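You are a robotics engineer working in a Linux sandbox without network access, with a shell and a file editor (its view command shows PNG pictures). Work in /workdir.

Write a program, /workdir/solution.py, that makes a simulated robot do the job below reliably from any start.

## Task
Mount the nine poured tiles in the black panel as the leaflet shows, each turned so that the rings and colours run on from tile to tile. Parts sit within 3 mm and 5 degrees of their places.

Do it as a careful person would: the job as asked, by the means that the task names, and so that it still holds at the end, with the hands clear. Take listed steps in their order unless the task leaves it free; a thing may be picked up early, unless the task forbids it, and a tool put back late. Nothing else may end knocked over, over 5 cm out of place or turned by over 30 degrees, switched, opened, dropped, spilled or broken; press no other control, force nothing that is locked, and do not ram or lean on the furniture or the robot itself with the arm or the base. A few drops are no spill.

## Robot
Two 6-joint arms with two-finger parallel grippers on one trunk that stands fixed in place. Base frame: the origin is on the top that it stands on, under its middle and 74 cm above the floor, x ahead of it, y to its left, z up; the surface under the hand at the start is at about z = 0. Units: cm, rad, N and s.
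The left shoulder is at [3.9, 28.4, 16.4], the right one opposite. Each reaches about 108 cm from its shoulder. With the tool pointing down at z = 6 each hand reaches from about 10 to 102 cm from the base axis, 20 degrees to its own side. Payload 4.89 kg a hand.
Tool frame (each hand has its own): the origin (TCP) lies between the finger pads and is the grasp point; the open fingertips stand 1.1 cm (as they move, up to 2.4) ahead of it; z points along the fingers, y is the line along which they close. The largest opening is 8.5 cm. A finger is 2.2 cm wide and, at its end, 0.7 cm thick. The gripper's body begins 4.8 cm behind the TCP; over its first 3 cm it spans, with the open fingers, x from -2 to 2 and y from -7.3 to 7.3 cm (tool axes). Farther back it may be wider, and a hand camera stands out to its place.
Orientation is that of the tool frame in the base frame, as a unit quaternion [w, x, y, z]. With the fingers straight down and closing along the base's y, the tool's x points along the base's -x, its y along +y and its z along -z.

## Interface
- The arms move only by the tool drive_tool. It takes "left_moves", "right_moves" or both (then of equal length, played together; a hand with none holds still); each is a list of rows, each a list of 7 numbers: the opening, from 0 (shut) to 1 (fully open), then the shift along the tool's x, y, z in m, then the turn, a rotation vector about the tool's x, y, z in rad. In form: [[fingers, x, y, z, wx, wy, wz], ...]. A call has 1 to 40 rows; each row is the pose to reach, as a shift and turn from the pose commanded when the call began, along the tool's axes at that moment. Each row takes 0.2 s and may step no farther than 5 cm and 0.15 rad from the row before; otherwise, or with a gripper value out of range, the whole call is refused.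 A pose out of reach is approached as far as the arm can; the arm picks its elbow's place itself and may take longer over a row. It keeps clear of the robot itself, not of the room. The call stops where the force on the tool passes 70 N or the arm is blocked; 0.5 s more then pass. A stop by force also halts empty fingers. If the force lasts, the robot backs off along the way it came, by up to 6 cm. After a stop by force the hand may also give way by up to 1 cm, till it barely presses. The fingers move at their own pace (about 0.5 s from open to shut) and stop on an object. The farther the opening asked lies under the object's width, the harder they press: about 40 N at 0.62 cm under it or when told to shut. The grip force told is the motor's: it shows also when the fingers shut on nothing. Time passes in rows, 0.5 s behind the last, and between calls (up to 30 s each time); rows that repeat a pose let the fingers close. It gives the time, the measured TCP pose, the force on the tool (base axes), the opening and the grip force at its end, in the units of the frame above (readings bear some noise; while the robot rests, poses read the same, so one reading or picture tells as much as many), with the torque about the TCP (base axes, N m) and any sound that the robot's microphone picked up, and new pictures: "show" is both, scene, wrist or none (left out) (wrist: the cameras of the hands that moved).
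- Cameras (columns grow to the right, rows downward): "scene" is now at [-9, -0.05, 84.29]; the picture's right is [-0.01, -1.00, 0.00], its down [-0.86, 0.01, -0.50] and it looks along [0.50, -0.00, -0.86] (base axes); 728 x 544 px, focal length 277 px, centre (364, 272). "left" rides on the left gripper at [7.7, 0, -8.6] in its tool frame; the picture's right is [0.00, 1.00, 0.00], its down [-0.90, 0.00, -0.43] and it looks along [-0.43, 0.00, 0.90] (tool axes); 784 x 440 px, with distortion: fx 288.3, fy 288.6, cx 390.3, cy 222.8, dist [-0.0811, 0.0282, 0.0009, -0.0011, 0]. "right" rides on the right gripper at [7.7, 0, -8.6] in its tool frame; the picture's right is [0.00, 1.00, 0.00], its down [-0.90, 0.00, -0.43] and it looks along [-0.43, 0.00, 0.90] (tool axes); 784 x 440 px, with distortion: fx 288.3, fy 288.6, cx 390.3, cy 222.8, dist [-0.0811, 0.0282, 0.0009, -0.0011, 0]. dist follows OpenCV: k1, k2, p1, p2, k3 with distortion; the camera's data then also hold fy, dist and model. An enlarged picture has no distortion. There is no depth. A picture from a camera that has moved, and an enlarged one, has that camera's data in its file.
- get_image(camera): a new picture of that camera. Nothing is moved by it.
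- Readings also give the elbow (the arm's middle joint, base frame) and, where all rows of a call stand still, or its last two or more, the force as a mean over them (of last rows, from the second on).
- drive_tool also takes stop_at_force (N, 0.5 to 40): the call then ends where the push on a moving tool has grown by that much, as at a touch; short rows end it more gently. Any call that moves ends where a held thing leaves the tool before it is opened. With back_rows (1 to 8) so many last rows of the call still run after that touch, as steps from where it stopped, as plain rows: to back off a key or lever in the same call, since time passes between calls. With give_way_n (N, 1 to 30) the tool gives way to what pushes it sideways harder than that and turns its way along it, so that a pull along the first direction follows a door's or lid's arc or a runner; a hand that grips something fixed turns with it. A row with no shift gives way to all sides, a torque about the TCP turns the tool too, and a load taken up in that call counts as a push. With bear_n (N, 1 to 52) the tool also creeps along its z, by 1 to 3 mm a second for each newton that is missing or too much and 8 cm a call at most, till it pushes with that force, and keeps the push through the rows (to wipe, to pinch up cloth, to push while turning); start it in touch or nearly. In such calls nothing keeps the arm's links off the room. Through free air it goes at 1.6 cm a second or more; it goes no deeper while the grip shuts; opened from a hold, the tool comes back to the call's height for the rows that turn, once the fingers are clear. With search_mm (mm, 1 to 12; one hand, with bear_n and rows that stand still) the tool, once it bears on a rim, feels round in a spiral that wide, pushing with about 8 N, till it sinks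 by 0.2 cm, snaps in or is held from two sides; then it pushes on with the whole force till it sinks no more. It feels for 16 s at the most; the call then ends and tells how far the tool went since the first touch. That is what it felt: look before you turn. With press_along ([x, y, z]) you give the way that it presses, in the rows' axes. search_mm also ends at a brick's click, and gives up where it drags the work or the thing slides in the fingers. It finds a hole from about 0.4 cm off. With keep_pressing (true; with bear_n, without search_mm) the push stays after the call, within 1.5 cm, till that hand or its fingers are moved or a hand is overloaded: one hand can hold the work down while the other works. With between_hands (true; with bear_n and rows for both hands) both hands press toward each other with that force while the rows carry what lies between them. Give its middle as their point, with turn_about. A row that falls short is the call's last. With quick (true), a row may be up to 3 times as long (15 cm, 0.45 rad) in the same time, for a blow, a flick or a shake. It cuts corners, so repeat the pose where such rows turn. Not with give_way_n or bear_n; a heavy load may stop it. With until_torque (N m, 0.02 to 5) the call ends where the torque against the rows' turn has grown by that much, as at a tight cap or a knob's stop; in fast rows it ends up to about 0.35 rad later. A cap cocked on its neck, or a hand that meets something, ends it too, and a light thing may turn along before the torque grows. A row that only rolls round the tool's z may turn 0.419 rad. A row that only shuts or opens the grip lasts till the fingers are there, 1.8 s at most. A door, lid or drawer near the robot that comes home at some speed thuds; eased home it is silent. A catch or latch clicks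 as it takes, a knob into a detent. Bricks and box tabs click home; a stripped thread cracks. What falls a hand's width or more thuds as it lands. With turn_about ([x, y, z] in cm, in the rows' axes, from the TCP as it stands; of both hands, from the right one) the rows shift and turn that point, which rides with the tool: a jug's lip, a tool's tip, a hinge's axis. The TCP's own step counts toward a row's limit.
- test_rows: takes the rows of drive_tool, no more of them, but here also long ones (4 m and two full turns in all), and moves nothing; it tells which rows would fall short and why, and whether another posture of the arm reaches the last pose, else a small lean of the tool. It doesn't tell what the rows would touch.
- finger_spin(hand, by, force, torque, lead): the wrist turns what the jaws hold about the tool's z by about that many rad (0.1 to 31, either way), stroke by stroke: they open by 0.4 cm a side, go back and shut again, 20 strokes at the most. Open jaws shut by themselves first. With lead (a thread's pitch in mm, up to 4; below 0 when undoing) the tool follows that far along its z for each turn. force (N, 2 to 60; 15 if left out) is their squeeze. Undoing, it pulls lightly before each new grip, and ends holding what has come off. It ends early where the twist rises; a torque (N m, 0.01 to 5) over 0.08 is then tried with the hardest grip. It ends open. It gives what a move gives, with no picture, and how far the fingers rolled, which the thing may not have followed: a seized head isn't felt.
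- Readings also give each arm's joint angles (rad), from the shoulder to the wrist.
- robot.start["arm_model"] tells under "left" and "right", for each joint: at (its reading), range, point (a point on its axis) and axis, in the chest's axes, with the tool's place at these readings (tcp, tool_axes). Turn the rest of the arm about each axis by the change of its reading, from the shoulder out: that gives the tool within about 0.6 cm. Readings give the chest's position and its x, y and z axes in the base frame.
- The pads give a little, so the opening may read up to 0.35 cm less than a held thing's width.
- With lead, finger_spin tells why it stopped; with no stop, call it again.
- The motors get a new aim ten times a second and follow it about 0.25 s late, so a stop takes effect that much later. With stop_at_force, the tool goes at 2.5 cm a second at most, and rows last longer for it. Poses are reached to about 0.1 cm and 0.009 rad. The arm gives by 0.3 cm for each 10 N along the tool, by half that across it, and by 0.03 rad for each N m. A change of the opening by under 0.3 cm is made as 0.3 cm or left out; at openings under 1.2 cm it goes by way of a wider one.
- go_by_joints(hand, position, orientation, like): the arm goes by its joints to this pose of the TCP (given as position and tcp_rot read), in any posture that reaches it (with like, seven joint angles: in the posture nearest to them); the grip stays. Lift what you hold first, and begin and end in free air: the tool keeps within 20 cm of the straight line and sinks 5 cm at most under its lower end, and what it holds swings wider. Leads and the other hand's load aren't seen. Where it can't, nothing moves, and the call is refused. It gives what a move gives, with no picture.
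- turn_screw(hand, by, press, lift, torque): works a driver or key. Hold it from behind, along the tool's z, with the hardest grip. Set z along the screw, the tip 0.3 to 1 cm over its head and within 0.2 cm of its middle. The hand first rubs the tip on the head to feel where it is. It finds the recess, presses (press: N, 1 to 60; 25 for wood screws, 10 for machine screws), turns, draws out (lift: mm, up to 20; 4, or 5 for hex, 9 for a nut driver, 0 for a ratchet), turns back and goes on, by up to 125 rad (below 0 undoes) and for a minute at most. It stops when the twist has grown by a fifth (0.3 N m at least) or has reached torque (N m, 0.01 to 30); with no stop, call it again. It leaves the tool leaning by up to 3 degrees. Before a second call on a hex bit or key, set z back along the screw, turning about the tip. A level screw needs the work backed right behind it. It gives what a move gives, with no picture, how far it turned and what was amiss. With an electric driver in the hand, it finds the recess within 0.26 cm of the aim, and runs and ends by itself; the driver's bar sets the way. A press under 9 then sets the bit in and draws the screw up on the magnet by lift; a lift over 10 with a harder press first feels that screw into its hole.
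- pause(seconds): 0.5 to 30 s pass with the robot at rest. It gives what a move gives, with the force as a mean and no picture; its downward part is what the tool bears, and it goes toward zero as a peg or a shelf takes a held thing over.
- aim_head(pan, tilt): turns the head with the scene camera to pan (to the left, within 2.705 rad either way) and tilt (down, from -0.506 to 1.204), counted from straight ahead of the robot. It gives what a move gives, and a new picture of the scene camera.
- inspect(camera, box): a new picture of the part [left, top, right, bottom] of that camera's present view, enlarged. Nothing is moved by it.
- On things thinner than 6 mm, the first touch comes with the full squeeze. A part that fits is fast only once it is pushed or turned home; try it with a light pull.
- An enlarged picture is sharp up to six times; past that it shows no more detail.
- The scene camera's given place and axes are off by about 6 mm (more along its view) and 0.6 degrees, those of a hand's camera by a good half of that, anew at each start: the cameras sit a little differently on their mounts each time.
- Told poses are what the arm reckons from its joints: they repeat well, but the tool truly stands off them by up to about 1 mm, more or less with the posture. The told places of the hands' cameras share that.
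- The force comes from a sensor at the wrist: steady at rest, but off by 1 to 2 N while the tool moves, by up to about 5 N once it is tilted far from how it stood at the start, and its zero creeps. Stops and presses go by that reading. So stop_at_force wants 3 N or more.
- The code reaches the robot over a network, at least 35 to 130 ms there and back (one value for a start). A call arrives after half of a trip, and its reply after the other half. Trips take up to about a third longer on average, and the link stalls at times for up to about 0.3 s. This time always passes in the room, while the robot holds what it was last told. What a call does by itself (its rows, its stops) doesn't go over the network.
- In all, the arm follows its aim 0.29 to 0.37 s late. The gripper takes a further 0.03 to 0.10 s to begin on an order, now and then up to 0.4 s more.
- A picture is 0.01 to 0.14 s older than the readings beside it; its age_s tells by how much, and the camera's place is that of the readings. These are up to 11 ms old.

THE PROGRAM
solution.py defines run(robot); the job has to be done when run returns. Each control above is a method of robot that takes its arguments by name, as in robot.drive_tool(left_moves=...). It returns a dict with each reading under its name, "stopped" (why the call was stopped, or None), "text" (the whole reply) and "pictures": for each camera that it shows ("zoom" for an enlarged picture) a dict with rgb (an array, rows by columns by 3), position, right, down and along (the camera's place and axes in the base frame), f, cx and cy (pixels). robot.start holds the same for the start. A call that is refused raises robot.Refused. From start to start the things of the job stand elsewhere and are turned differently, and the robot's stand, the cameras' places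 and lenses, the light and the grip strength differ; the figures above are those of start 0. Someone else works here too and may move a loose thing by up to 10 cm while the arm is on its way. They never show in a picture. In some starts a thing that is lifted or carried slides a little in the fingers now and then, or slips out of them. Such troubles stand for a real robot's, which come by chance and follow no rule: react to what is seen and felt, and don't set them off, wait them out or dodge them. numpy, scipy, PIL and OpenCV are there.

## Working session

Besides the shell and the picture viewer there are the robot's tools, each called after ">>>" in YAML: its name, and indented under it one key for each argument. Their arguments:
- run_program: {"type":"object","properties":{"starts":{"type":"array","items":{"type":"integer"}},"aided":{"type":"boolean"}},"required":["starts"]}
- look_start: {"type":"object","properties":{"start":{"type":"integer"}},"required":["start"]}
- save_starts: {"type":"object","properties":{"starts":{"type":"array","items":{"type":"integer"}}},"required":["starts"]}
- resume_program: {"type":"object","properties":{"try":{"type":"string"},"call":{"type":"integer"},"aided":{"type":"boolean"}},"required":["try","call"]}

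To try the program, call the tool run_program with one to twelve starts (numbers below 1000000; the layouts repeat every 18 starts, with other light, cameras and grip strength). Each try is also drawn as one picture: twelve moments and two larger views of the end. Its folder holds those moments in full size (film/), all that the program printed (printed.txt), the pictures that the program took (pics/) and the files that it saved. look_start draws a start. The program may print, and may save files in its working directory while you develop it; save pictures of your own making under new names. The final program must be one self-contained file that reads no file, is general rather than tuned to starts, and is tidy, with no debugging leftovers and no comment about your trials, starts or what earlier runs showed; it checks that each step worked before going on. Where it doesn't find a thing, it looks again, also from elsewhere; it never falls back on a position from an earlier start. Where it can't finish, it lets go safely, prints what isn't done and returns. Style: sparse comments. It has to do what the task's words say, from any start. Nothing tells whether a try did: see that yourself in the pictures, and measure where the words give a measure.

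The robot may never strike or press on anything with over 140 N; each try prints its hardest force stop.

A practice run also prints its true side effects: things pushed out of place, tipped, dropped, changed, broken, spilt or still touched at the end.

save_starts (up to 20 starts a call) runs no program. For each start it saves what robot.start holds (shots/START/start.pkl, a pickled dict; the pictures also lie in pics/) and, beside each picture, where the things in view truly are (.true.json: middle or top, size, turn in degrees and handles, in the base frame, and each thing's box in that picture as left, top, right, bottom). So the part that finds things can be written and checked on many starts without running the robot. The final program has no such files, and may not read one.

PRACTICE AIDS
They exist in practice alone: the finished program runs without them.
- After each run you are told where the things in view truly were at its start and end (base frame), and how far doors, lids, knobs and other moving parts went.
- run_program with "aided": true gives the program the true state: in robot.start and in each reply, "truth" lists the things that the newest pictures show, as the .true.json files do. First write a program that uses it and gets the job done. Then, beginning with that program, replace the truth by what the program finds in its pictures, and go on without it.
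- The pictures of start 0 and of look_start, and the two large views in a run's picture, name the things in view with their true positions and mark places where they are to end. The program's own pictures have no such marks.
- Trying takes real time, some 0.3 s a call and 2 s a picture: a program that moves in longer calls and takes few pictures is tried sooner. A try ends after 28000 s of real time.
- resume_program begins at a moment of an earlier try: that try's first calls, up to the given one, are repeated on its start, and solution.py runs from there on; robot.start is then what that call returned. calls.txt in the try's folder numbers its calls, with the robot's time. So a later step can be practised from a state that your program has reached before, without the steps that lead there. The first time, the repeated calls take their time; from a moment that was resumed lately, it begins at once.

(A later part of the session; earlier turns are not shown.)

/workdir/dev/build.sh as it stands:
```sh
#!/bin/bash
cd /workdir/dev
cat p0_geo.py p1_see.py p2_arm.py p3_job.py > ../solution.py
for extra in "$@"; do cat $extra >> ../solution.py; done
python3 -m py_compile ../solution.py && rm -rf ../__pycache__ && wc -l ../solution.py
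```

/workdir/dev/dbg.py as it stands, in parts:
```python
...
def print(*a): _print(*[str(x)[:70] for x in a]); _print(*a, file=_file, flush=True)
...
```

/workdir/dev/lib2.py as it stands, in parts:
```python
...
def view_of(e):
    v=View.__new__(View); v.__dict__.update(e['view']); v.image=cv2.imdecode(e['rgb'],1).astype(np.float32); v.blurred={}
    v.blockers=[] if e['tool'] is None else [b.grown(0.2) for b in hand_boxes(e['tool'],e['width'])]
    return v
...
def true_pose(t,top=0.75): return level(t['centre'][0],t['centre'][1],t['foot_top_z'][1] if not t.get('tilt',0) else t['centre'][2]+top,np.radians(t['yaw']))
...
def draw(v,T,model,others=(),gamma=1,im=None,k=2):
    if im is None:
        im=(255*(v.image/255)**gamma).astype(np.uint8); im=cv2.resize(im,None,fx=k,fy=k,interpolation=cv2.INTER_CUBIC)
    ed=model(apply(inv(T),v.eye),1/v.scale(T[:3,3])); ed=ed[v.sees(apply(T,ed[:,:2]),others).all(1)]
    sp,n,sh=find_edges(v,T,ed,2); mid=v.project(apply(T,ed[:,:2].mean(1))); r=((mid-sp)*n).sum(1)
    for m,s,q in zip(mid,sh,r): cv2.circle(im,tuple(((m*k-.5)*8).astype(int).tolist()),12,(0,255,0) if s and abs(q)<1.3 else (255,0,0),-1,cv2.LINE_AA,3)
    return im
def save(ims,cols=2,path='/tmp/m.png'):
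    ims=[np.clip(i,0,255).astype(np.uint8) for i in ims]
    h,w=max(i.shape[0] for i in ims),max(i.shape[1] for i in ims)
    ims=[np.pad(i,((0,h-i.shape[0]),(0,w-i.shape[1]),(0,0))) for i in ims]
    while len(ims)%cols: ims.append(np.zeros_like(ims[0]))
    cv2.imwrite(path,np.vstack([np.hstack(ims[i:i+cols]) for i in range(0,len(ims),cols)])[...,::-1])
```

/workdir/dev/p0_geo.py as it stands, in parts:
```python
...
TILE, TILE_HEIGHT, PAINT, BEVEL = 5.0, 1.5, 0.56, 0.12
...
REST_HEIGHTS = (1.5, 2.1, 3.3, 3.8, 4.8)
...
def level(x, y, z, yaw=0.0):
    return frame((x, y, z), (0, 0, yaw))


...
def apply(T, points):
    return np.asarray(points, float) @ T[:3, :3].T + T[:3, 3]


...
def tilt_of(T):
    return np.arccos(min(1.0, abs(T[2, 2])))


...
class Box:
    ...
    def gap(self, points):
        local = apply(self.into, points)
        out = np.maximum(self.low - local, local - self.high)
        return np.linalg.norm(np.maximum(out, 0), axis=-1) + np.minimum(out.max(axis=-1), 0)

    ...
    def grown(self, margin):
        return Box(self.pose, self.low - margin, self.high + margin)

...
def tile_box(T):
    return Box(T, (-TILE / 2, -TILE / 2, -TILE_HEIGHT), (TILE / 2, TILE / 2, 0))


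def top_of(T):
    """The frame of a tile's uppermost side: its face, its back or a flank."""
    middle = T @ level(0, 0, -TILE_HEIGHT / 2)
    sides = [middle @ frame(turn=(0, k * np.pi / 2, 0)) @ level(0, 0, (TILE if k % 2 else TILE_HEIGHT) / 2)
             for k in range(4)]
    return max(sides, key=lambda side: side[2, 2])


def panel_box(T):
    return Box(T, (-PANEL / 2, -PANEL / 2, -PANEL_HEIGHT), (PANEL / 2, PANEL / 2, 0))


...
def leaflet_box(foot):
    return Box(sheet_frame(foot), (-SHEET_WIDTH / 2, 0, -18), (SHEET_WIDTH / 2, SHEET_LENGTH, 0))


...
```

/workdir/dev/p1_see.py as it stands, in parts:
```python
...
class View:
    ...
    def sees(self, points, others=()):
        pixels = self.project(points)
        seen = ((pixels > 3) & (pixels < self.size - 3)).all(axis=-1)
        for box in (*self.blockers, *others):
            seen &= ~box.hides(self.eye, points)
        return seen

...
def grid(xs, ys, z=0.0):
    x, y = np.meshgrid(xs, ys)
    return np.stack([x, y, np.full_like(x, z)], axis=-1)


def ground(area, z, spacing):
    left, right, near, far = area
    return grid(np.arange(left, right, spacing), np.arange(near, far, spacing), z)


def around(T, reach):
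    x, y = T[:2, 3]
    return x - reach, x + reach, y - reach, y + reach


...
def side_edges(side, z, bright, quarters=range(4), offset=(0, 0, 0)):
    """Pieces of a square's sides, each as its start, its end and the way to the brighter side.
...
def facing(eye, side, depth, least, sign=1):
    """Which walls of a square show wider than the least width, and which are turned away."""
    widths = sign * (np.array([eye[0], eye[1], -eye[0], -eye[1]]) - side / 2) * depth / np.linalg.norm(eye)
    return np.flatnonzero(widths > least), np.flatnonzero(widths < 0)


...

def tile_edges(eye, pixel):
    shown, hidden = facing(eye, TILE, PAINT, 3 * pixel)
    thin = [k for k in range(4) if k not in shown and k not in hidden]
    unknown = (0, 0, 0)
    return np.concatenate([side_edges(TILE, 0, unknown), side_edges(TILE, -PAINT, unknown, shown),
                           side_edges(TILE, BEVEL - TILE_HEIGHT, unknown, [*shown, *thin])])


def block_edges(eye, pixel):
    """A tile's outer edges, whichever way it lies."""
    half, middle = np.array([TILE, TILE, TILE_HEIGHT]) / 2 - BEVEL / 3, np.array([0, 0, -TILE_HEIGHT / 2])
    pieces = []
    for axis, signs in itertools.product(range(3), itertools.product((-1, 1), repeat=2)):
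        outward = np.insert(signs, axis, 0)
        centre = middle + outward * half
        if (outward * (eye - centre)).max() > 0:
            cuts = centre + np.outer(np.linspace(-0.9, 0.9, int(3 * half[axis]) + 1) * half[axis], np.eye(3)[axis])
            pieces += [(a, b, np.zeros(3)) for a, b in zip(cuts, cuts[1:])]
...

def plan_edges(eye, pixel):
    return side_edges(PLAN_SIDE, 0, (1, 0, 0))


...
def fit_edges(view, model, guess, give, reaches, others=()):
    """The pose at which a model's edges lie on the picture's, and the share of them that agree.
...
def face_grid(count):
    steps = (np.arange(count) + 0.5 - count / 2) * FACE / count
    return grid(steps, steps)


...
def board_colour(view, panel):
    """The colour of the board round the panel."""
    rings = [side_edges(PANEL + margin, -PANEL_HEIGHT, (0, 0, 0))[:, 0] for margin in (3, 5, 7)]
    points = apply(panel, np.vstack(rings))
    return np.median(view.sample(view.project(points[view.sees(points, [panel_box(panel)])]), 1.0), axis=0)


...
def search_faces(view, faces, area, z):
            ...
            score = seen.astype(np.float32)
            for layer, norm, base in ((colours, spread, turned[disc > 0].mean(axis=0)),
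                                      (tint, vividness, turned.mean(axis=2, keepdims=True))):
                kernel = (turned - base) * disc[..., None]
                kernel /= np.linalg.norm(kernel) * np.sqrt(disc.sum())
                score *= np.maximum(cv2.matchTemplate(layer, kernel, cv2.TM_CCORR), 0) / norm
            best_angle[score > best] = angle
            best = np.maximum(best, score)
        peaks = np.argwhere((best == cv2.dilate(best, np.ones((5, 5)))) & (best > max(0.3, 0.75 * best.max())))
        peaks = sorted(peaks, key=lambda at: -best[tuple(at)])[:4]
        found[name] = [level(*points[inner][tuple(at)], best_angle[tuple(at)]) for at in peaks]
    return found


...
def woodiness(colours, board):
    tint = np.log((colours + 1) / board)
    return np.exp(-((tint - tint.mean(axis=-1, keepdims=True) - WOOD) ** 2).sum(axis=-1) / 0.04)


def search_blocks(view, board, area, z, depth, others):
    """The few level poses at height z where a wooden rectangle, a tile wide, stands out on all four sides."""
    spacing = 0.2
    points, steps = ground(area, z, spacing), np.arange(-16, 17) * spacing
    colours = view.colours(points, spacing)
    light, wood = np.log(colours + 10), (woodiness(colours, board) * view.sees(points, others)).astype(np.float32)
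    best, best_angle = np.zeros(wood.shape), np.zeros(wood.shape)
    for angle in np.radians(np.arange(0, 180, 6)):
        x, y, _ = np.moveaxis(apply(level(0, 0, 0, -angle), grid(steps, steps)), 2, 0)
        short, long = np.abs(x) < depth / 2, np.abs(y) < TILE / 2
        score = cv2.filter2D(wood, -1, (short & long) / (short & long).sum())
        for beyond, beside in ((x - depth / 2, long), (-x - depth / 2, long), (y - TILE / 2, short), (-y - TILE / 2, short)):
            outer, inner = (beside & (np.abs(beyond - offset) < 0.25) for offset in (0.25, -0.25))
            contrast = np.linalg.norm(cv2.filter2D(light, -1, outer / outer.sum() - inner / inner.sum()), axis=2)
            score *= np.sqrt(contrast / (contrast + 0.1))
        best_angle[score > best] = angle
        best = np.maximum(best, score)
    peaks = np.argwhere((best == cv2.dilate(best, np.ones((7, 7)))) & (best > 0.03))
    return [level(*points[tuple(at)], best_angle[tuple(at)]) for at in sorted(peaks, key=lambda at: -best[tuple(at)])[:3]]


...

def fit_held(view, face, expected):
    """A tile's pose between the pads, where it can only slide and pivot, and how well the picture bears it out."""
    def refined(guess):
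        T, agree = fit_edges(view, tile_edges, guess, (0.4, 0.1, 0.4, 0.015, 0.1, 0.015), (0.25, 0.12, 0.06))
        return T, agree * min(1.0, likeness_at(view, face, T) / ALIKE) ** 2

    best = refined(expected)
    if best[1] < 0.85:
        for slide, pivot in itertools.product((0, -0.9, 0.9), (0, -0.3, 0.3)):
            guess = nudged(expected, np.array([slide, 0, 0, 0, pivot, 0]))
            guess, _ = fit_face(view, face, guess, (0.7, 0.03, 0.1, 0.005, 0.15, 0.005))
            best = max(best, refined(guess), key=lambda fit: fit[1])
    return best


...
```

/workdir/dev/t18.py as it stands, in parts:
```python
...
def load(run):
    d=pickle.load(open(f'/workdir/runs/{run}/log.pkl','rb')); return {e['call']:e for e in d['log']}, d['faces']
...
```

```bash
cd /workdir/dev; ./build.sh; cp ../solution.py fallback_v1.py; cat summ.py; cat t27.py; cat lib2.py
```

```text
1227 ../solution.py
import sys,glob,re,os
import numpy as np
for d in sorted(sum((glob.glob(f'/workdir/runs/{p}*') for p in sys.argv[1:]),[])):
    f=d+'/debug.txt' if os.path.exists(d+'/debug.txt') else d+'/printed.txt'
    L=open(f).read().split('\n'); print('==',d.split('/')[-1])
    noway=0; shown=0; mins={}
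    for l in L:
        show=False
        if not l: continue
        if 'no way' in l: noway+=1; continue
        if not l.startswith('[') or any(k in l for k in ('STOP','REFUSED','NOT FOUND','set aside','review','SEATED','False')): show=True
        if 'guarded stopped' in l: show=True
        m=re.search(r'mount .*miss ([\d.]+)',l)
        if m: mins.setdefault('miss',[]).append(float(m[1])); show=float(m[1])>.1
        m=re.search(r'   panel .*agree ([\d.]+)',l)
        if m: mins.setdefault('pan',[]).append(float(m[1])); show=float(m[1])<.75
        m=re.search(r'   held \[([^\]]*)\] \[([^\]]*)\] score ([\d.]+)',l)
        if m:
            h=np.array(m[1].split(),float); r=np.array(m[2].split(),float); mins.setdefault('held',[]).append(float(m[3]))
            show=float(m[3])<.72 or abs(h[0])>.25 or abs(h[1])>.12 or not 1.05<h[2]<1.7 or abs(r).max()>2
        m=re.search(r'CHECK.*mis ([\d.]+) like ([\d.]+) agree ([\d.]+)',l)
        if m: mins.setdefault('mis',[]).append(float(m[1])); mins.setdefault('like',[]).append(float(m[2])); show=show or float(m[1])>.16 or float(m[2])<.8 or float(m[3])<.65
        m=re.search(r'look (\w+) err\((\S+) (\S+) (\S+) yaw (\S+) .*agree ([\d.]+)',l)
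        if m: show=max(abs(float(m[i])) for i in (2,3,4))>.18 or abs(float(m[5]))>1.5 or float(m[6])<.65
        m=re.search(r'plan .*cost ([\d.]+)',l)
        if m: show=float(m[1])>1.0
        if 'survey' in l:
            ks=[float(x) for x in re.findall(r'\)(\d\.\d\d)',l)]
            if ks: mins.setdefault('surv',[]).append(min(k for k in ks if k>0) if max(ks)>0 else 0)
            show=bool(ks) and (len(ks)!=9 or min(ks)<.8)
        if show:
            shown+=1
            if shown<=14: print('  ',l[:170])
    print('   shown',shown,'noway',noway,{k:(max(v) if k in('miss','mis') else min(v)) for k,v in mins.items()},L[-2][:30])
from lib2 import *
import multiprocessing as mp
def one(a):
    run,n,stride=a
    L,F=load(run); board=None; out=[]; k=0
    for c,e in L.items():
        if e['tool'] is None:
            if board is None:
                t=L[max(L)]['truth']['mounting']; board=board_colour(view_of(e),level(*t['centre'][:2],2.3,np.radians(t['yaw'])))
            continue
        if 4.7<e['width']<5.3 or c<30 or c>c1: continue
        k+=1
        if k%stride: continue
        v=view_of(e); t=e['truth'].get(n); reach=18 if e['tool'][2,3]>15 else 11
        oth=[tile_box(true_pose(u)).grown(.3) for m,u in e['truth'].items() if 'poured' in u['name'] and u['tilt']<60]
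        t0=time.time(); T,s=find_overturned(v,board,around(e['tool'],reach),oth)
        vis=t and t['tilt']>60 and v.sees(np.array([t['centre']]))[0] and np.abs(np.subtract(t['centre'][:2],e['tool'][:2,3])).max()<reach-2
        d=None if T is None or not t else apply(T,(0,0,-.75))-t['centre']
        if vis or s>.45: out.append('%s %d z%.0f vis %s score %.2f %s tilt %s/%s  %.1fs'%(run[-3:],c,e['tool'][2,3],bool(vis),s,d,T is not None and round(np.degrees(np.arccos(T[2,2]))),t and t['tilt'],time.time()-t0))
    return out
c1=320
if __name__=='__main__':
    with mp.Pool(2) as p:
        for o in p.map(one,[('021_start200','green',1),('021_start201','orange',1),('021_start202','teal',1),('021_start203','green',1)]): print('\n'.join(o))
import pickle, glob, time, sys
exec(open('/workdir/dev/p0_geo.py').read()+open('/workdir/dev/p1_see.py').read()+open('/workdir/dev/p2_arm.py').read()+open('/workdir/dev/p3_job.py').read(), globals())
np.set_printoptions(precision=2, suppress=True, linewidth=170)
def load(run):
    d=pickle.load(open(glob.glob(f'/workdir/runs/{run}*/log.pkl')[0],'rb'))
    return {e['call']:e for e in d['log']}, d['faces']
def view_of(e):
    v=View.__new__(View); v.__dict__.update(e['view']); v.image=cv2.imdecode(e['rgb'],1).astype(np.float32); v.blurred={}
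    v.blockers=[] if e['tool'] is None else [b.grown(0.2) for b in hand_boxes(e['tool'],e['width'])]
    return v
def tname(n): return 'white' if n=='centre' else n
def true_pose(t,top=0.75): return level(t['centre'][0],t['centre'][1],t['foot_top_z'][1] if not t.get('tilt',0) else t['centre'][2]+top,np.radians(t['yaw']))
def err(T,U,period=360): return '%5.2f %5.2f %5.2f yaw %6.1f tilt %4.1f'%(*(T[:3,3]-U[:3,3]),wrap(np.degrees(yaw_of(T)-yaw_of(U)),period),np.degrees(tilt_of(T)))
def draw(v,T,model,others=(),gamma=1,im=None,k=2):
    if im is None:
        im=(255*(v.image/255)**gamma).astype(np.uint8); im=cv2.resize(im,None,fx=k,fy=k,interpolation=cv2.INTER_CUBIC)
    ed=model(apply(inv(T),v.eye),1/v.scale(T[:3,3])); ed=ed[v.sees(apply(T,ed[:,:2]),others).all(1)]
    sp,n,sh=find_edges(v,T,ed,2); mid=v.project(apply(T,ed[:,:2].mean(1))); r=((mid-sp)*n).sum(1)
    for m,s,q in zip(mid,sh,r): cv2.circle(im,tuple(((m*k-.5)*8).astype(int).tolist()),12,(0,255,0) if s and abs(q)<1.3 else (255,0,0),-1,cv2.LINE_AA,3)
    return im
def save(ims,cols=2,path='/tmp/m.png'):
    ims=[np.clip(i,0,255).astype(np.uint8) for i in ims]
    h,w=max(i.shape[0] for i in ims),max(i.shape[1] for i in ims)
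    ims=[np.pad(i,((0,h-i.shape[0]),(0,w-i.shape[1]),(0,0))) for i in ims]
    while len(ims)%cols: ims.append(np.zeros_like(ims[0]))
    cv2.imwrite(path,np.vstack([np.hstack(ims[i:i+cols]) for i in range(0,len(ims),cols)])[...,::-1])
```

>>> run_program:
  starts: [300,301,302]

```text
start 300: the program ran to its end; ended at 501 s after 282 calls; force stops 0; side effects: none; picture: runs/022_start300/film.png
truly, at the start (base frame, cm): mounting panel middle [28.1, 8.7, 1.5], turned -92.0 degrees; purple poured tile middle [37.1, -21.7, 1.4], turned 168.0 degrees; pink poured tile middle [30.2, 37.0, 1.4], turned 164.0 degrees; teal poured tile middle [41.8, -10.1, 1.4], turned 61.0 degrees; white poured tile middle [11.0, -20.2, 1.1], turned 19.0 degrees; red poured tile middle [35.2, 28.9, 1.4], turned 174.0 degrees; green poured tile middle [20.6, -19.0, 1.4], turned 64.0 degrees; yellow poured tile middle [44.1, 15.3, 1.4], turned 35.0 degrees; orange poured tile middle [29.0, -8.3, 1.4], turned -90.0 degrees; leaflet middle [61.3, -0.1, 13.3], turned -92.0 degrees
truly, at the end (base frame, cm): mounting panel middle [28.1, 8.7, 1.5], turned -92.0 degrees; blue poured tile middle [34.7, 14.9, 2.6], turned -92.0 degrees; purple poured tile middle [34.5, 8.6, 2.6], turned -91.0 degrees; pink poured tile middle [34.3, 2.1, 2.6], turned -92.0 degrees; teal poured tile middle [28.4, 15.2, 2.6], turned -92.0 degrees; white poured tile middle [28.1, 8.7, 2.6], turned -92.0 degrees; red poured tile middle [27.9, 2.3, 2.6], turned -92.0 degrees; green poured tile middle [22.0, 15.3, 2.6], turned -92.0 degrees; yellow poured tile middle [21.7, 8.9, 2.6], turned -91.0 degrees; orange poured tile middle [21.5, 2.5, 2.6], turned -92.0 degrees
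truly, parts that move: teal mailer tuck flap turns from 90 (shut) to 0 (open) degrees: -0 at the start, -0 to -0 on the way, -0 at the end; teal mailer lid turns from 90 (shut) to 0 (open) degrees: -0 at the start, -0 to -0 on the way, -0 at the end; teal mailer left lid wing turns from 90 (shut) to 0 (open) degrees: 0 at the start, 0 to 0 on the way, 0 at the end; teal mailer right lid wing turns from 90 (shut) to 0 (open) degrees: 0 at the start, 0 to 0 on the way, 0 at the end; teal mailer back wall turns from 90 (shut) to 0 (open) degrees: -0 at the start, -0 to -0 on the way, -0 at the end; teal mailer left inner wall turns from 90 (shut) to 0 (open) degrees: 0 at the start, 0 to 0 on the way, 0 at the end; teal mailer left outer wall turns from 90 (shut) to 0 (open) degrees: -0 at the start, -0 to -0 on the way, -0 at the end; teal mailer right back ear turns from 90 (shut) to 0 (open) degrees: 0 at the start, 0 to 0 on the way, 0 at the end
the centre tile cannot be lined up with its pocket
All nine tiles are mounted.

start 301: the program ran to its end; ended at 400 s after 234 calls; force stops 0; side effects: none; picture: runs/022_start301/film.png
truly, at the start (base frame, cm): mounting panel middle [30.5, 9.0, 1.5], turned -88.0 degrees; blue poured tile middle [23.1, 37.9, 1.4], turned -168.0 degrees; purple poured tile middle [36.3, -17.0, 1.4], turned 135.0 degrees; pink poured tile middle [31.5, 42.0, 1.4], turned 65.0 degrees; teal poured tile middle [47.4, -10.6, 1.4], turned 18.0 degrees; white poured tile middle [11.1, -6.5, 0.8], turned 165.0 degrees; red poured tile middle [44.9, 21.8, 1.4], turned -72.0 degrees; green poured tile middle [18.3, -15.9, 1.4], turned -65.0 degrees; yellow poured tile middle [35.9, 26.5, 1.4], turned 178.0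 degrees; orange poured tile middle [32.6, -8.0, 1.4], turned -86.0 degrees; leaflet middle [62.8, 9.0, 13.3], turned -90.0 degrees; tile work board middle [33.7, 9.1, 0.3], turned -88.0 degrees
truly, at the end (base frame, cm): mounting panel middle [30.5, 9.0, 1.5], turned -88.0 degrees; blue poured tile middle [36.6, 15.6, 2.6], turned -87.0 degrees; purple poured tile middle [36.8, 9.2, 2.6], turned -88.0 degrees; pink poured tile middle [37.1, 2.8, 2.6], turned -88.0 degrees; teal poured tile middle [30.2, 15.4, 2.6], turned -88.0 degrees; white poured tile middle [30.4, 9.0, 2.6], turned -88.0 degrees; red poured tile middle [30.7, 2.6, 2.6], turned -88.0 degrees; green poured tile middle [23.8, 15.2, 2.6], turned -87.0 degrees; yellow poured tile middle [24.1, 8.7, 2.6], turned -88.0 degrees; orange poured tile middle [24.2, 2.3, 2.6], turned -88.0 degrees
truly, parts that move: teal mailer lid turns from 90 (shut) to 0 (open) degrees: -0 at the start, -0 to -0 on the way, -0 at the end; teal mailer left inner wall turns from 90 (shut) to 0 (open) degrees: 0 at the start, 0 to 0 on the way, 0 at the end; teal mailer tuck flap turns from 90 (shut) to 0 (open) degrees: -0 at the start, -0 to -0 on the way, -0 at the end; teal mailer right back ear turns from 90 (shut) to 0 (open) degrees: 0 at the start, 0 to 0 on the way, 0 at the end; teal mailer back wall turns from 90 (shut) to 0 (open) degrees: -0 at the start, -0 to -0 on the way, -0 at the end; teal mailer left lid wing turns from 90 (shut) to 0 (open) degrees: 0 at the start, 0 to 0 on the way, 0 at the end
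All nine tiles are mounted.

start 302: the program ran to its end; ended at 395 s after 236 calls; force stops 0; side effects: none; picture: runs/022_start302/film.png
truly, at the start (base frame, cm): mounting panel middle [30.2, 2.9, 1.5], turned -11.0 degrees; blue poured tile middle [17.8, 25.0, 1.3], turned 24.0 degrees; purple poured tile middle [34.2, -25.8, 1.4], turned 101.0 degrees; pink poured tile middle [37.9, 27.1, 1.4], turned 114.0 degrees; teal poured tile middle [46.9, -16.0, 1.4], turned -22.0 degrees; white poured tile middle [24.4, -14.5, 1.4], turned -4.0 degrees; red poured tile middle [47.2, 9.3, 1.4], turned 154.0 degrees; green poured tile middle [19.6, -23.6, 1.4], turned -98.0 degrees; yellow poured tile middle [33.2, 19.5, 1.4], turned 93.0 degrees; orange poured tile middle [33.4, -14.5, 1.4], turned -88.0 degrees; leaflet middle [62.8, -1.0, 13.3], turned -90.0 degrees; tile work board middle [35.0, 2.5, 0.3], turned -90.0 degrees
truly, at the end (base frame, cm): mounting panel middle [30.2, 2.9, 1.5], turned -11.0 degrees; blue poured tile middle [37.7, 8.0, 2.6], turned -101.0 degrees; purple poured tile middle [36.6, 1.7, 2.6], turned -101.0 degrees; pink poured tile middle [35.4, -4.5, 2.6], turned -100.0 degrees; teal poured tile middle [31.5, 9.2, 2.6], turned -101.0 degrees; white poured tile middle [30.2, 2.9, 2.6], turned -101.0 degrees; red poured tile middle [29.1, -3.5, 2.6], turned -100.0 degrees; green poured tile middle [25.2, 10.4, 2.6], turned -100.0 degrees; yellow poured tile middle [23.9, 4.1, 2.6], turned -100.0 degrees; orange poured tile middle [22.7, -2.2, 2.6], turned -101.0 degrees
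truly, parts that move: teal mailer tuck flap turns from 90 (shut) to 0 (open) degrees: -0 at the start, -0 to -0 on the way, -0 at the end; teal mailer lid turns from 90 (shut) to 0 (open) degrees: -0 at the start, -0 to -0 on the way, -0 at the end; teal mailer right lid wing turns from 90 (shut) to 0 (open) degrees: 0 at the start, 0 to 0 on the way, 0 at the end; teal mailer back wall turns from 90 (shut) to 0 (open) degrees: -0 at the start, -0 to -0 on the way, -0 at the end; teal mailer right back ear turns from 90 (shut) to 0 (open) degrees: 0 at the start, 0 to 0 on the way, 0 at the end
All nine tiles are mounted.
```

View /workdir/runs/022_start302/film.png

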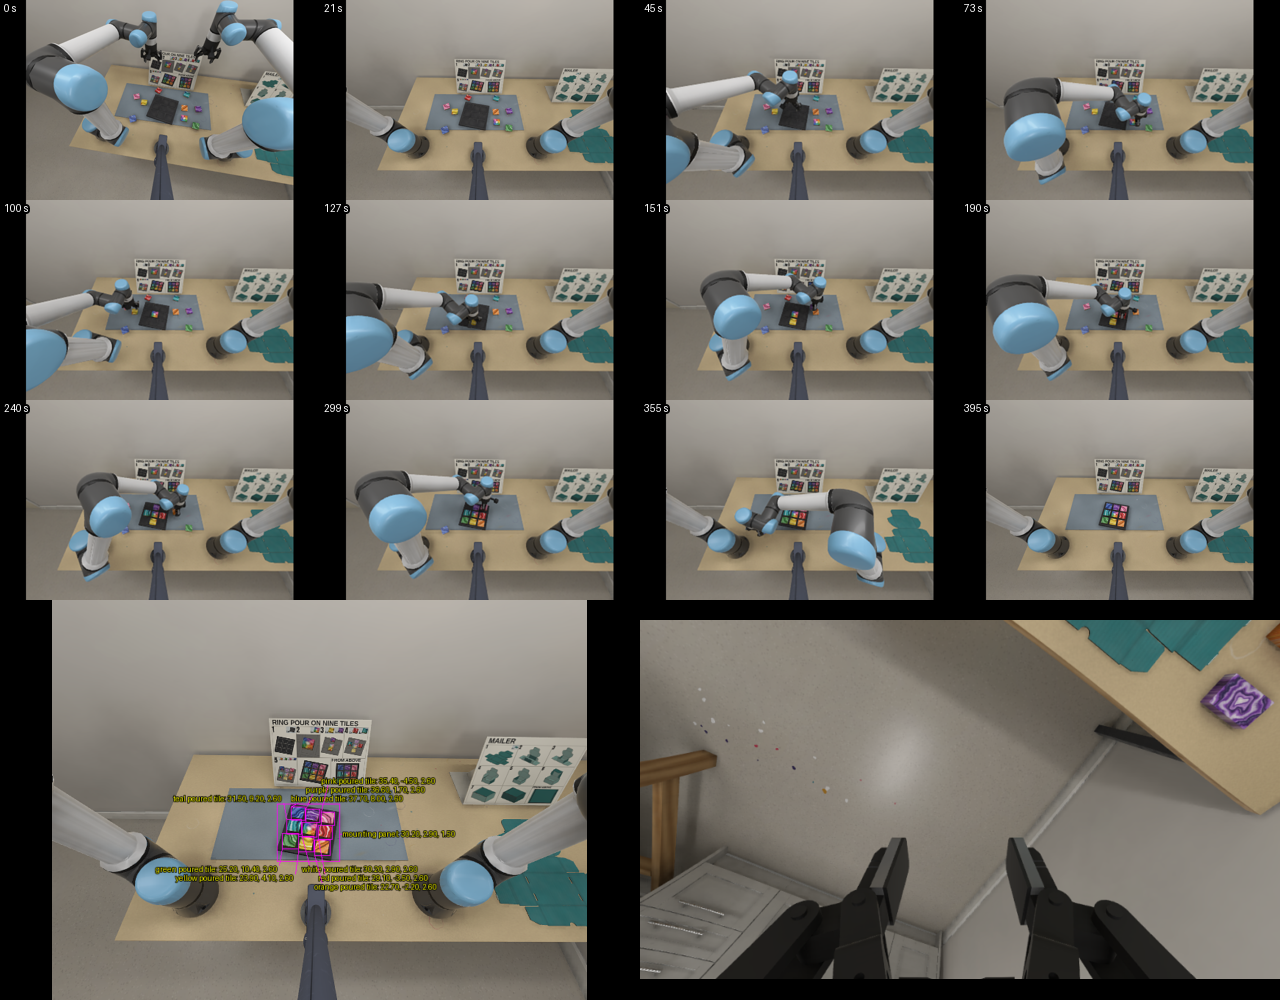

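```bash
cd /workdir; python3 - <<'E'
import json,glob,re
for d in sorted(glob.glob('shots/*'),key=lambda d:int(d.split('/')[-1])):
    n=int(d.split('/')[-1])
    if n%18 not in (14,) and n>17: continue
    for f in glob.glob(d+'/pics/*scene*.true.json')+glob.glob(d+'/*scene*.true.json'):
        t=json.load(open(f))
        t=t if isinstance(t,list) else t.get('things',t)
        for x in t:
            if 'panel' in x['name']: print(n, x.get('yaw'), end=' | ')
E
ls runs/022_start302 runs/022_start302/film; cat runs/022_start302/printed.txt | head
```

```text
0 174.0 | 1 -90.0 | 2 -90.0 | 3 -90.0 | 4 -9.0 | 5 -90.0 | 6 -88.0 | 7 -92.0 | 8 -90.0 | 9 -90.0 | 10 -90.0 | 11 -90.0 | 12 -92.0 | 13 -88.0 | 14 -11.0 | 15 91.0 | 16 -90.0 | 17 -90.0 | 104 -11.0 | 122 -11.0 | 140 -11.0 | 158 -11.0 | runs/022_start302:
calls.txt
film
film.png
pics
printed.txt
solution.py

runs/022_start302/film:
00_0s.png
01_21s.png
02_45s.png
03_73s.png
04_100s.png
05_127s.png
06_151s.png
07_190s.png
08_240s.png
09_299s.png
10_355s.png
11_395s.png
All nine tiles are mounted.
```

```bash
cd /workdir; ls start0 start0/pics; python3 - <<'E'
import cv2
im=cv2.imread('start0/pics/000_scene.png'); print(im.shape)
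cv2.imwrite('/tmp/m.png',cv2.resize(im[130:400,150:600],None,fx=2.6,fy=2.6,interpolation=cv2.INTER_CUBIC))
E
cat shots/0/pics/*scene*.true.json | python3 -c "
import json,sys
t=json.load(sys.stdin)
for x in (t if isinstance(t,list) else t.get('things',t)):
    if 'panel' in x['name'] or 'white' in x['name']: print(x)
"
```

```text
start0:
pics

start0/pics:
000_left.json
000_left.png
000_right.json
000_right.png
000_scene.json
000_scene.png
(544, 728, 3)
{'name': 'mounting panel', 'centre': [33.9, -0.8, 1.5], 'size': [21.2, 21.2, 1.7], 'yaw': 174.0, 'tilt': 0, 'foot_top_z': [0.6, 2.3], 'box': [325, 254, 395, 318]}
{'name': 'white poured tile', 'centre': [20.9, -18.9, 1.4], 'size': [5.0, 5.0, 1.5], 'yaw': -127.0, 'tilt': 0, 'foot_top_z': [0.6, 2.1], 'box': [408, 310, 431, 332]}
```

View /tmp/m.png

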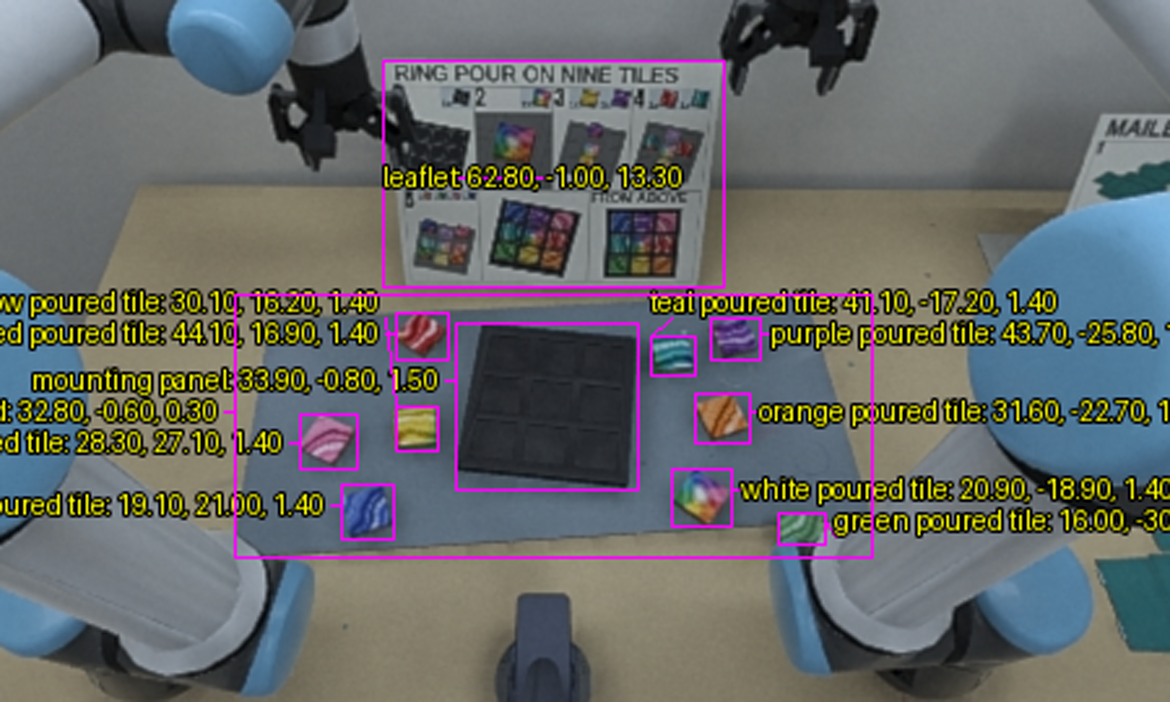

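```bash
cd /workdir/dev; cp p1_see.py p1_see.bak; cp p3_job.py p3_job.bak; cp p0_geo.py p0_geo.bak; python3 - <<'E'
import re
s=open('p1_see.py').read()
a=s.index('def tile_edges'); b=s.index('def plan_edges')
s=s[:a]+'''def tile_edges(eye, pixel):
    shown, hidden = facing(eye, TILE, PAINT, 3 * pixel)
    thin = [k for k in range(4) if k not in shown and k not in hidden]
    unknown = (0, 0, 0)
    return np.concatenate([side_edges(TILE, 0, unknown), side_edges(TILE, -PAINT, unknown, shown),
                           side_edges(TILE, BEVEL - TILE_HEIGHT, unknown, [*shown, *thin])])


def overturned_edges(eye, pixel):
    shown, _ = facing(eye, TILE, PAINT, 3 * pixel)
    unknown = (0, 0, 0)
    return np.concatenate([side_edges(TILE - BEVEL / 2, -BEVEL / 4, unknown),
                           side_edges(TILE, PAINT - TILE_HEIGHT, unknown, shown),
                           side_edges(TILE, -TILE_HEIGHT, unknown, shown)])


'''+s[b:]
a=s.index('def search_blocks'); b=s.index('def fit_held')
s=s[:a]+'''def search_backs(view, board, area, z, others):
    """The few level poses at height z where a wooden square of a tile's size stands out on all four sides."""
    spacing = 0.2
    points, steps = ground(area, z, spacing), np.arange(-16, 17) * spacing
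    colours = view.colours(points, spacing)
    light, wood = np.log(colours + 10), woodiness(colours, board) * view.sees(points, others)
    best, best_angle = np.zeros(wood.shape), np.zeros(wood.shape)
    for angle in np.radians(np.arange(0, 90, 6)):
        x, y, _ = np.moveaxis(apply(level(0, 0, 0, -angle), grid(steps, steps)), 2, 0)
        inside = np.maximum(abs(x), abs(y)) < TILE / 2
        score = cv2.filter2D(wood, -1, inside / inside.sum())
        for out, along in ((x, y), (-x, y), (y, x), (-y, x)):
            outer, inner = ((abs(along) < TILE / 2) & (abs(out - TILE / 2 - off) < 0.25) for off in (0.25, -0.25))
            contrast = np.linalg.norm(cv2.filter2D(light, -1, outer / outer.sum() - inner / inner.sum()), axis=2)
            score *= np.sqrt(contrast / (contrast + 0.1))
        best_angle[score > best] = angle
        best = np.maximum(best, score)
    return [level(*points[at], best_angle[at]) for at in peaks_of(best, 0.03, 3)]


def find_overturned(view, board, area, others):
    """The top of a tile that lies on its face, and how well the picture bears it out."""
    fits = []
    for z in REST_HEIGHTS:
        for guess, (rise, lean) in itertools.product(search_backs(view, board, area, z, others),
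                                                     ((0.03, 0.005), (0.4, 0.2))):
            T, agree = fit_edges(view, overturned_edges, guess, (0.4, 0.4, rise, lean, lean, 0.1),
                                 (0.5, 0.3, 0.15, 0.08), others)
            points = apply(T, face_grid(12))
            wood = (woodiness(view.colours(points, 0.3), board) * view.sees(points, others)).mean()
            free = min(box.gap(apply(T, (0, 0, -TILE_HEIGHT / 2))) for box in others) > 0.4 if others else True
            fits.append((T, (agree - lean / 2) * min(1.0, wood / 0.8) * free))
    return max(fits, key=lambda fit: fit[1], default=(None, 0.0))


'''+s[b:]
s=s.replace('''        peaks = np.argwhere((best == cv2.dilate(best, np.ones((5, 5)))) & (best > max(0.3, 0.75 * best.max())))
        peaks = sorted(peaks, key=lambda at: -best[tuple(at)])[:4]
        found[name] = [level(*points[inner][tuple(at)], best_angle[tuple(at)]) for at in peaks]
''','''        peaks = peaks_of(best, max(0.3, 0.75 * best.max()), 4)
        found[name] = [level(*points[inner][at], best_angle[at]) for at in peaks]
''')
s=s.replace('''def around(T, reach):''','''def peaks_of(score, least, count):
    peaks = np.argwhere((score == cv2.dilate(score, np.ones((5, 5)))) & (score > least))
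    return sorted(map(tuple, peaks), key=lambda at: -score[at])[:count]


def around(T, reach):''')
open('p1_see.py','w').write(s)
s=open('p0_geo.py').read()
a=s.index('def top_of'); b=s.index('def panel_box')
s=s[:a]+s[b:]
open('p0_geo.py','w').write(s)
E
cat > t27.py <<'E'
from lib2 import *
import multiprocessing as mp
def one(a):
    run,n,stride,c0,c1=a
    L,F=load(run); board=None; out=[]; k=0; fp=[]
    for c,e in L.items():
        if e['tool'] is None:
            if board is None:
                t=L[max(L)]['truth']['mounting']; board=board_colour(view_of(e),level(*t['centre'][:2],2.3,np.radians(t['yaw'])))
            continue
        if 4.7<e['width']<5.3 or c<c0 or c>c1: continue
        k+=1
        if k%stride: continue
        v=view_of(e); t=e['truth'].get(n); reach=18 if e['tool'][2,3]>15 else 11
        oth=[tile_box(true_pose(u)).grown(.2) for m,u in e['truth'].items() if 'poured' in u['name'] and u['tilt']<60]+[leaflet_box(e['leaflet'])]
        t0=time.time(); T,s=find_overturned(v,board,around(e['tool'],reach),oth)
        vis=t and t['tilt']>100 and v.sees(np.array([t['centre']]))[0] and np.abs(np.subtract(t['centre'][:2],e['tool'][:2,3])).max()<reach-2
        d=None if T is None or not t else apply(T,(0,0,-.75))-t['centre']
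        if vis: out.append('%s %d z%.0f score %.2f %s tilt %s/%s  %.1fs'%(run[-3:],c,e['tool'][2,3],s,d,T is not None and round(np.degrees(np.arccos(T[2,2]))),t and t['tilt'],time.time()-t0))
        else: fp.append((round(s,2),c))
    return out+['false: %d views, top %s'%(len(fp),sorted(fp)[::-1][:4])]
if __name__=='__main__':
    with mp.Pool(2) as p:
        for o in p.map(one,[('021_start200','green',1,30,330),('021_start201','orange',1,30,300),('021_start202','teal',1,30,300),('021_start203','green',1,30,330)]): print('\n'.join(o))
E
time python3 t27.py | head -40
```

```text
200 259 z17 score 1.00 [-0.07  0.13 -0.05] tilt 0/180  2.6s
200 278 z17 score 1.00 [-0.09  0.15 -0.04] tilt 0/180  2.7s
200 297 z17 score 1.00 [-0.12  0.38 -0.05] tilt 0/180  2.5s
200 300 z17 score 1.00 [-0.4   0.07 -0.05] tilt 0/180  2.6s
false: 35 views, top [(np.float64(0.82), 319), (np.float64(0.61), 275), (np.float64(0.35), 306), (np.float64(0.34), 281)]
201 222 z17 score 1.00 [ 0.06 -0.09 -0.04] tilt 0/180  3.2s
201 244 z17 score 1.00 [ 0.02 -0.08 -0.05] tilt 0/180  2.7s
201 250 z17 score 1.00 [ 0.04 -0.06 -0.05] tilt 0/180  2.5s
201 266 z17 score 0.26 [11.04  8.79  3.15] tilt 17/180  2.5s
false: 33 views, top [(np.float64(0.95), 281), (np.float64(0.6), 269), (np.float64(0.54), 284), (np.float64(0.54), 263)]
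false: 38 views, top [(np.float64(0.51), 247), (np.float64(0.44), 124), (np.float64(0.43), 255), (np.float64(0.41), 289)]
203 254 z17 score 1.00 [ 0.05 -0.   -0.04] tilt 0/180  2.5s
203 272 z17 score 1.00 [ 0.08  0.03 -0.05] tilt 0/180  2.4s
203 291 z17 score 0.95 [-0.6  -0.38 -0.65] tilt 0/180  2.9s
203 294 z17 score 0.95 [-0.01 -0.36 -0.04] tilt 0/180  2.7s
false: 36 views, top [(np.float64(0.99), 312), (np.float64(0.99), 269), (np.float64(0.65), 278), (np.float64(0.53), 202)]
real	2m51.431s
user	5m36.748s
sys	0m0.514s
```

```bash
cd /workdir/dev; cat > t28.py <<'E'
from lib2 import *
ims=[]
for a in sys.argv[1:]:
    r,c=a.split(':'); L,F=load('021_start'+r if len(r)==3 else r); e=L[int(c)]
    s=next(x for x in L.values() if x['tool'] is None); t=L[max(L)]['truth']['mounting']
    board=board_colour(view_of(s),level(*t['centre'][:2],2.3,np.radians(t['yaw'])))
    v=view_of(e); reach=18 if e['tool'][2,3]>15 else 11
    oth=[tile_box(true_pose(u)).grown(.2) for m,u in e['truth'].items() if 'poured' in u['name'] and u['tilt']<60]+[leaflet_box(e['leaflet'])]
    T,sc=find_overturned(v,board,around(e['tool'],reach),oth)
    print(a,round(sc,2),T[:3,3],round(np.degrees(tilt_of(T))),[(m,u['centre'],u['tilt']) for m,u in e['truth'].items() if u.get('tilt',0)>20 and 'poured' in u['name']])
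    ims.append(cv2.resize(draw(v,T,overturned_edges,oth),None,fx=.3,fy=.3,interpolation=cv2.INTER_AREA))
save(ims,3)
E
python3 t28.py 200:319 200:275 201:281 201:266 201:269 203:312 203:269 203:278 202:247
```

```text
200:319 0.82 [43.58  5.66  2.1 ] 0 [('green', [43.6, 5.5, 1.4], 180)]
200:275 0.61 [20.73  4.31  4.63] 16 [('green', [43.6, 5.5, 1.4], 180)]
201:281 0.95 [ 14.52 -10.15   1.49] 0 [('orange', [14.5, -10.1, 0.8], 180)]
201:266 0.26 [25.33 -1.36  4.66] 17 [('orange', [14.5, -10.1, 0.8], 180)]
201:269 0.6 [ 15.13 -10.26   2.09] 0 [('orange', [14.5, -10.1, 0.8], 180)]
203:312 0.99 [48.69  2.6   2.1 ] 0 [('green', [48.6, 2.6, 1.4], 180)]
203:269 0.99 [48.63  2.57  2.11] 0 [('green', [48.6, 2.6, 1.4], 180)]
203:278 0.65 [48.88  1.98  1.89] 6 [('green', [48.6, 2.6, 1.4], 180)]
202:247 0.51 [ 35.87 -14.17   3.55] 5 [('teal', [35.2, -14.4, 4.1], 86)]
```

View /tmp/m.png

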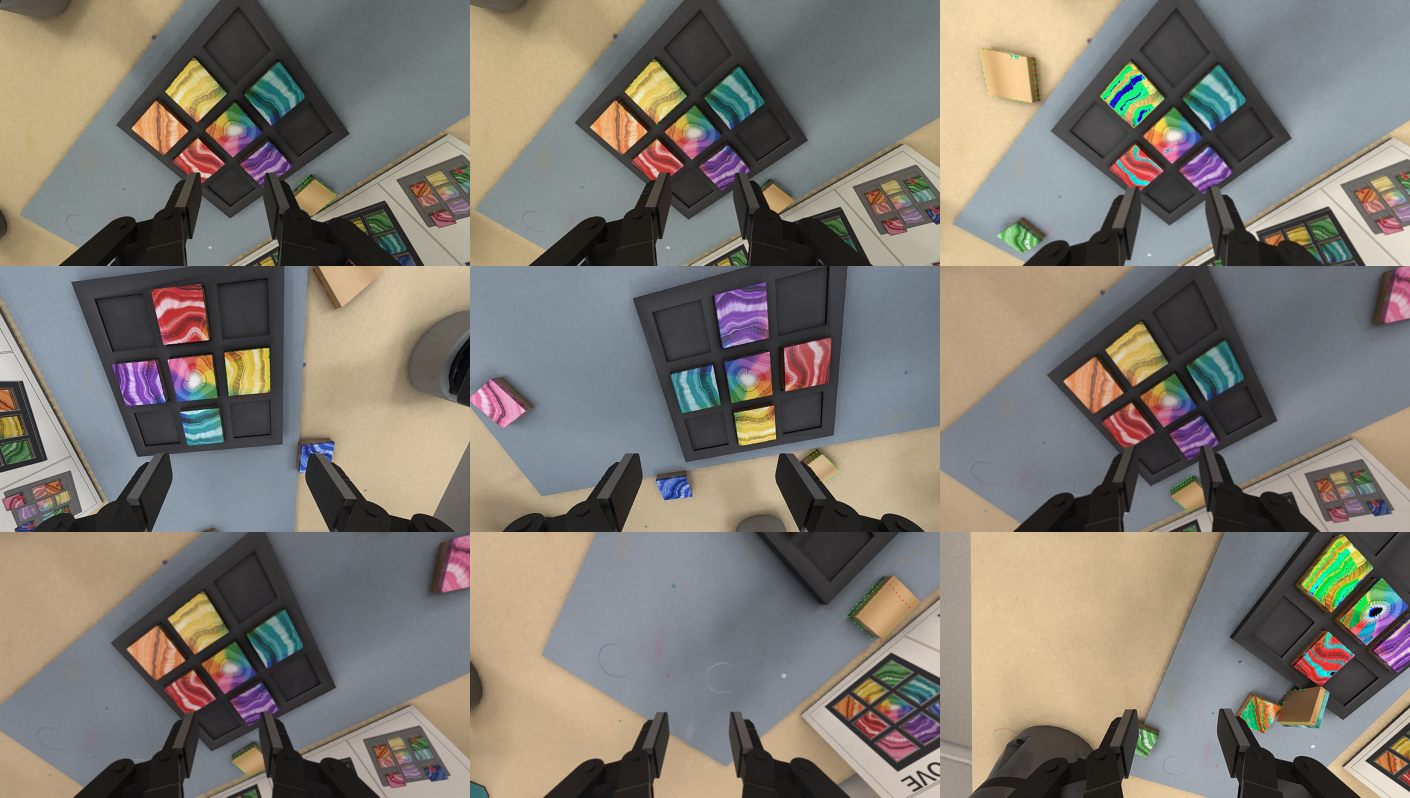

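```bash
cd /workdir; python3 - <<'E'
import pickle,numpy as np
np.set_printoptions(precision=1,suppress=True)
s=pickle.load(open('shots/0/start.pkl','rb')); m=s['arm_model']['left']
for p,a,r,t in zip(m['point'],m['axis'],m['range'],m['at']): print(np.array(p),np.array(a),r,t)
print(m['tcp'])
E
```

```text
[ 6. 42.  0.] [ 0.  0. -1.] [-2.96706, 2.96706] 0.15272
[ 3.9 28.4  0. ] [0.2 1.  0. ] [-1.65806, 1.95477] 0.00855
[ 3.9 28.4  0. ] [0. 0. 0.] [0.0, 0.0] 0.0
[ 6.2 41.2 42.5] [0.2 1.  0. ] [0.03491, 2.86234] 1.79926
[43.9 35.5 33.3] [-0.2 -1.   0. ] [-1.15192, 4.76475] 1.80816
[42.  22.9 33.3] [ 1.  -0.2  0. ] [-2.96706, 2.96706] 1.57097
[51.9 21.4 23.3] [-0. -0.  1.] [-3.05433, 3.05433] 0.15289
[51.87, 21.38, 9.09]
```

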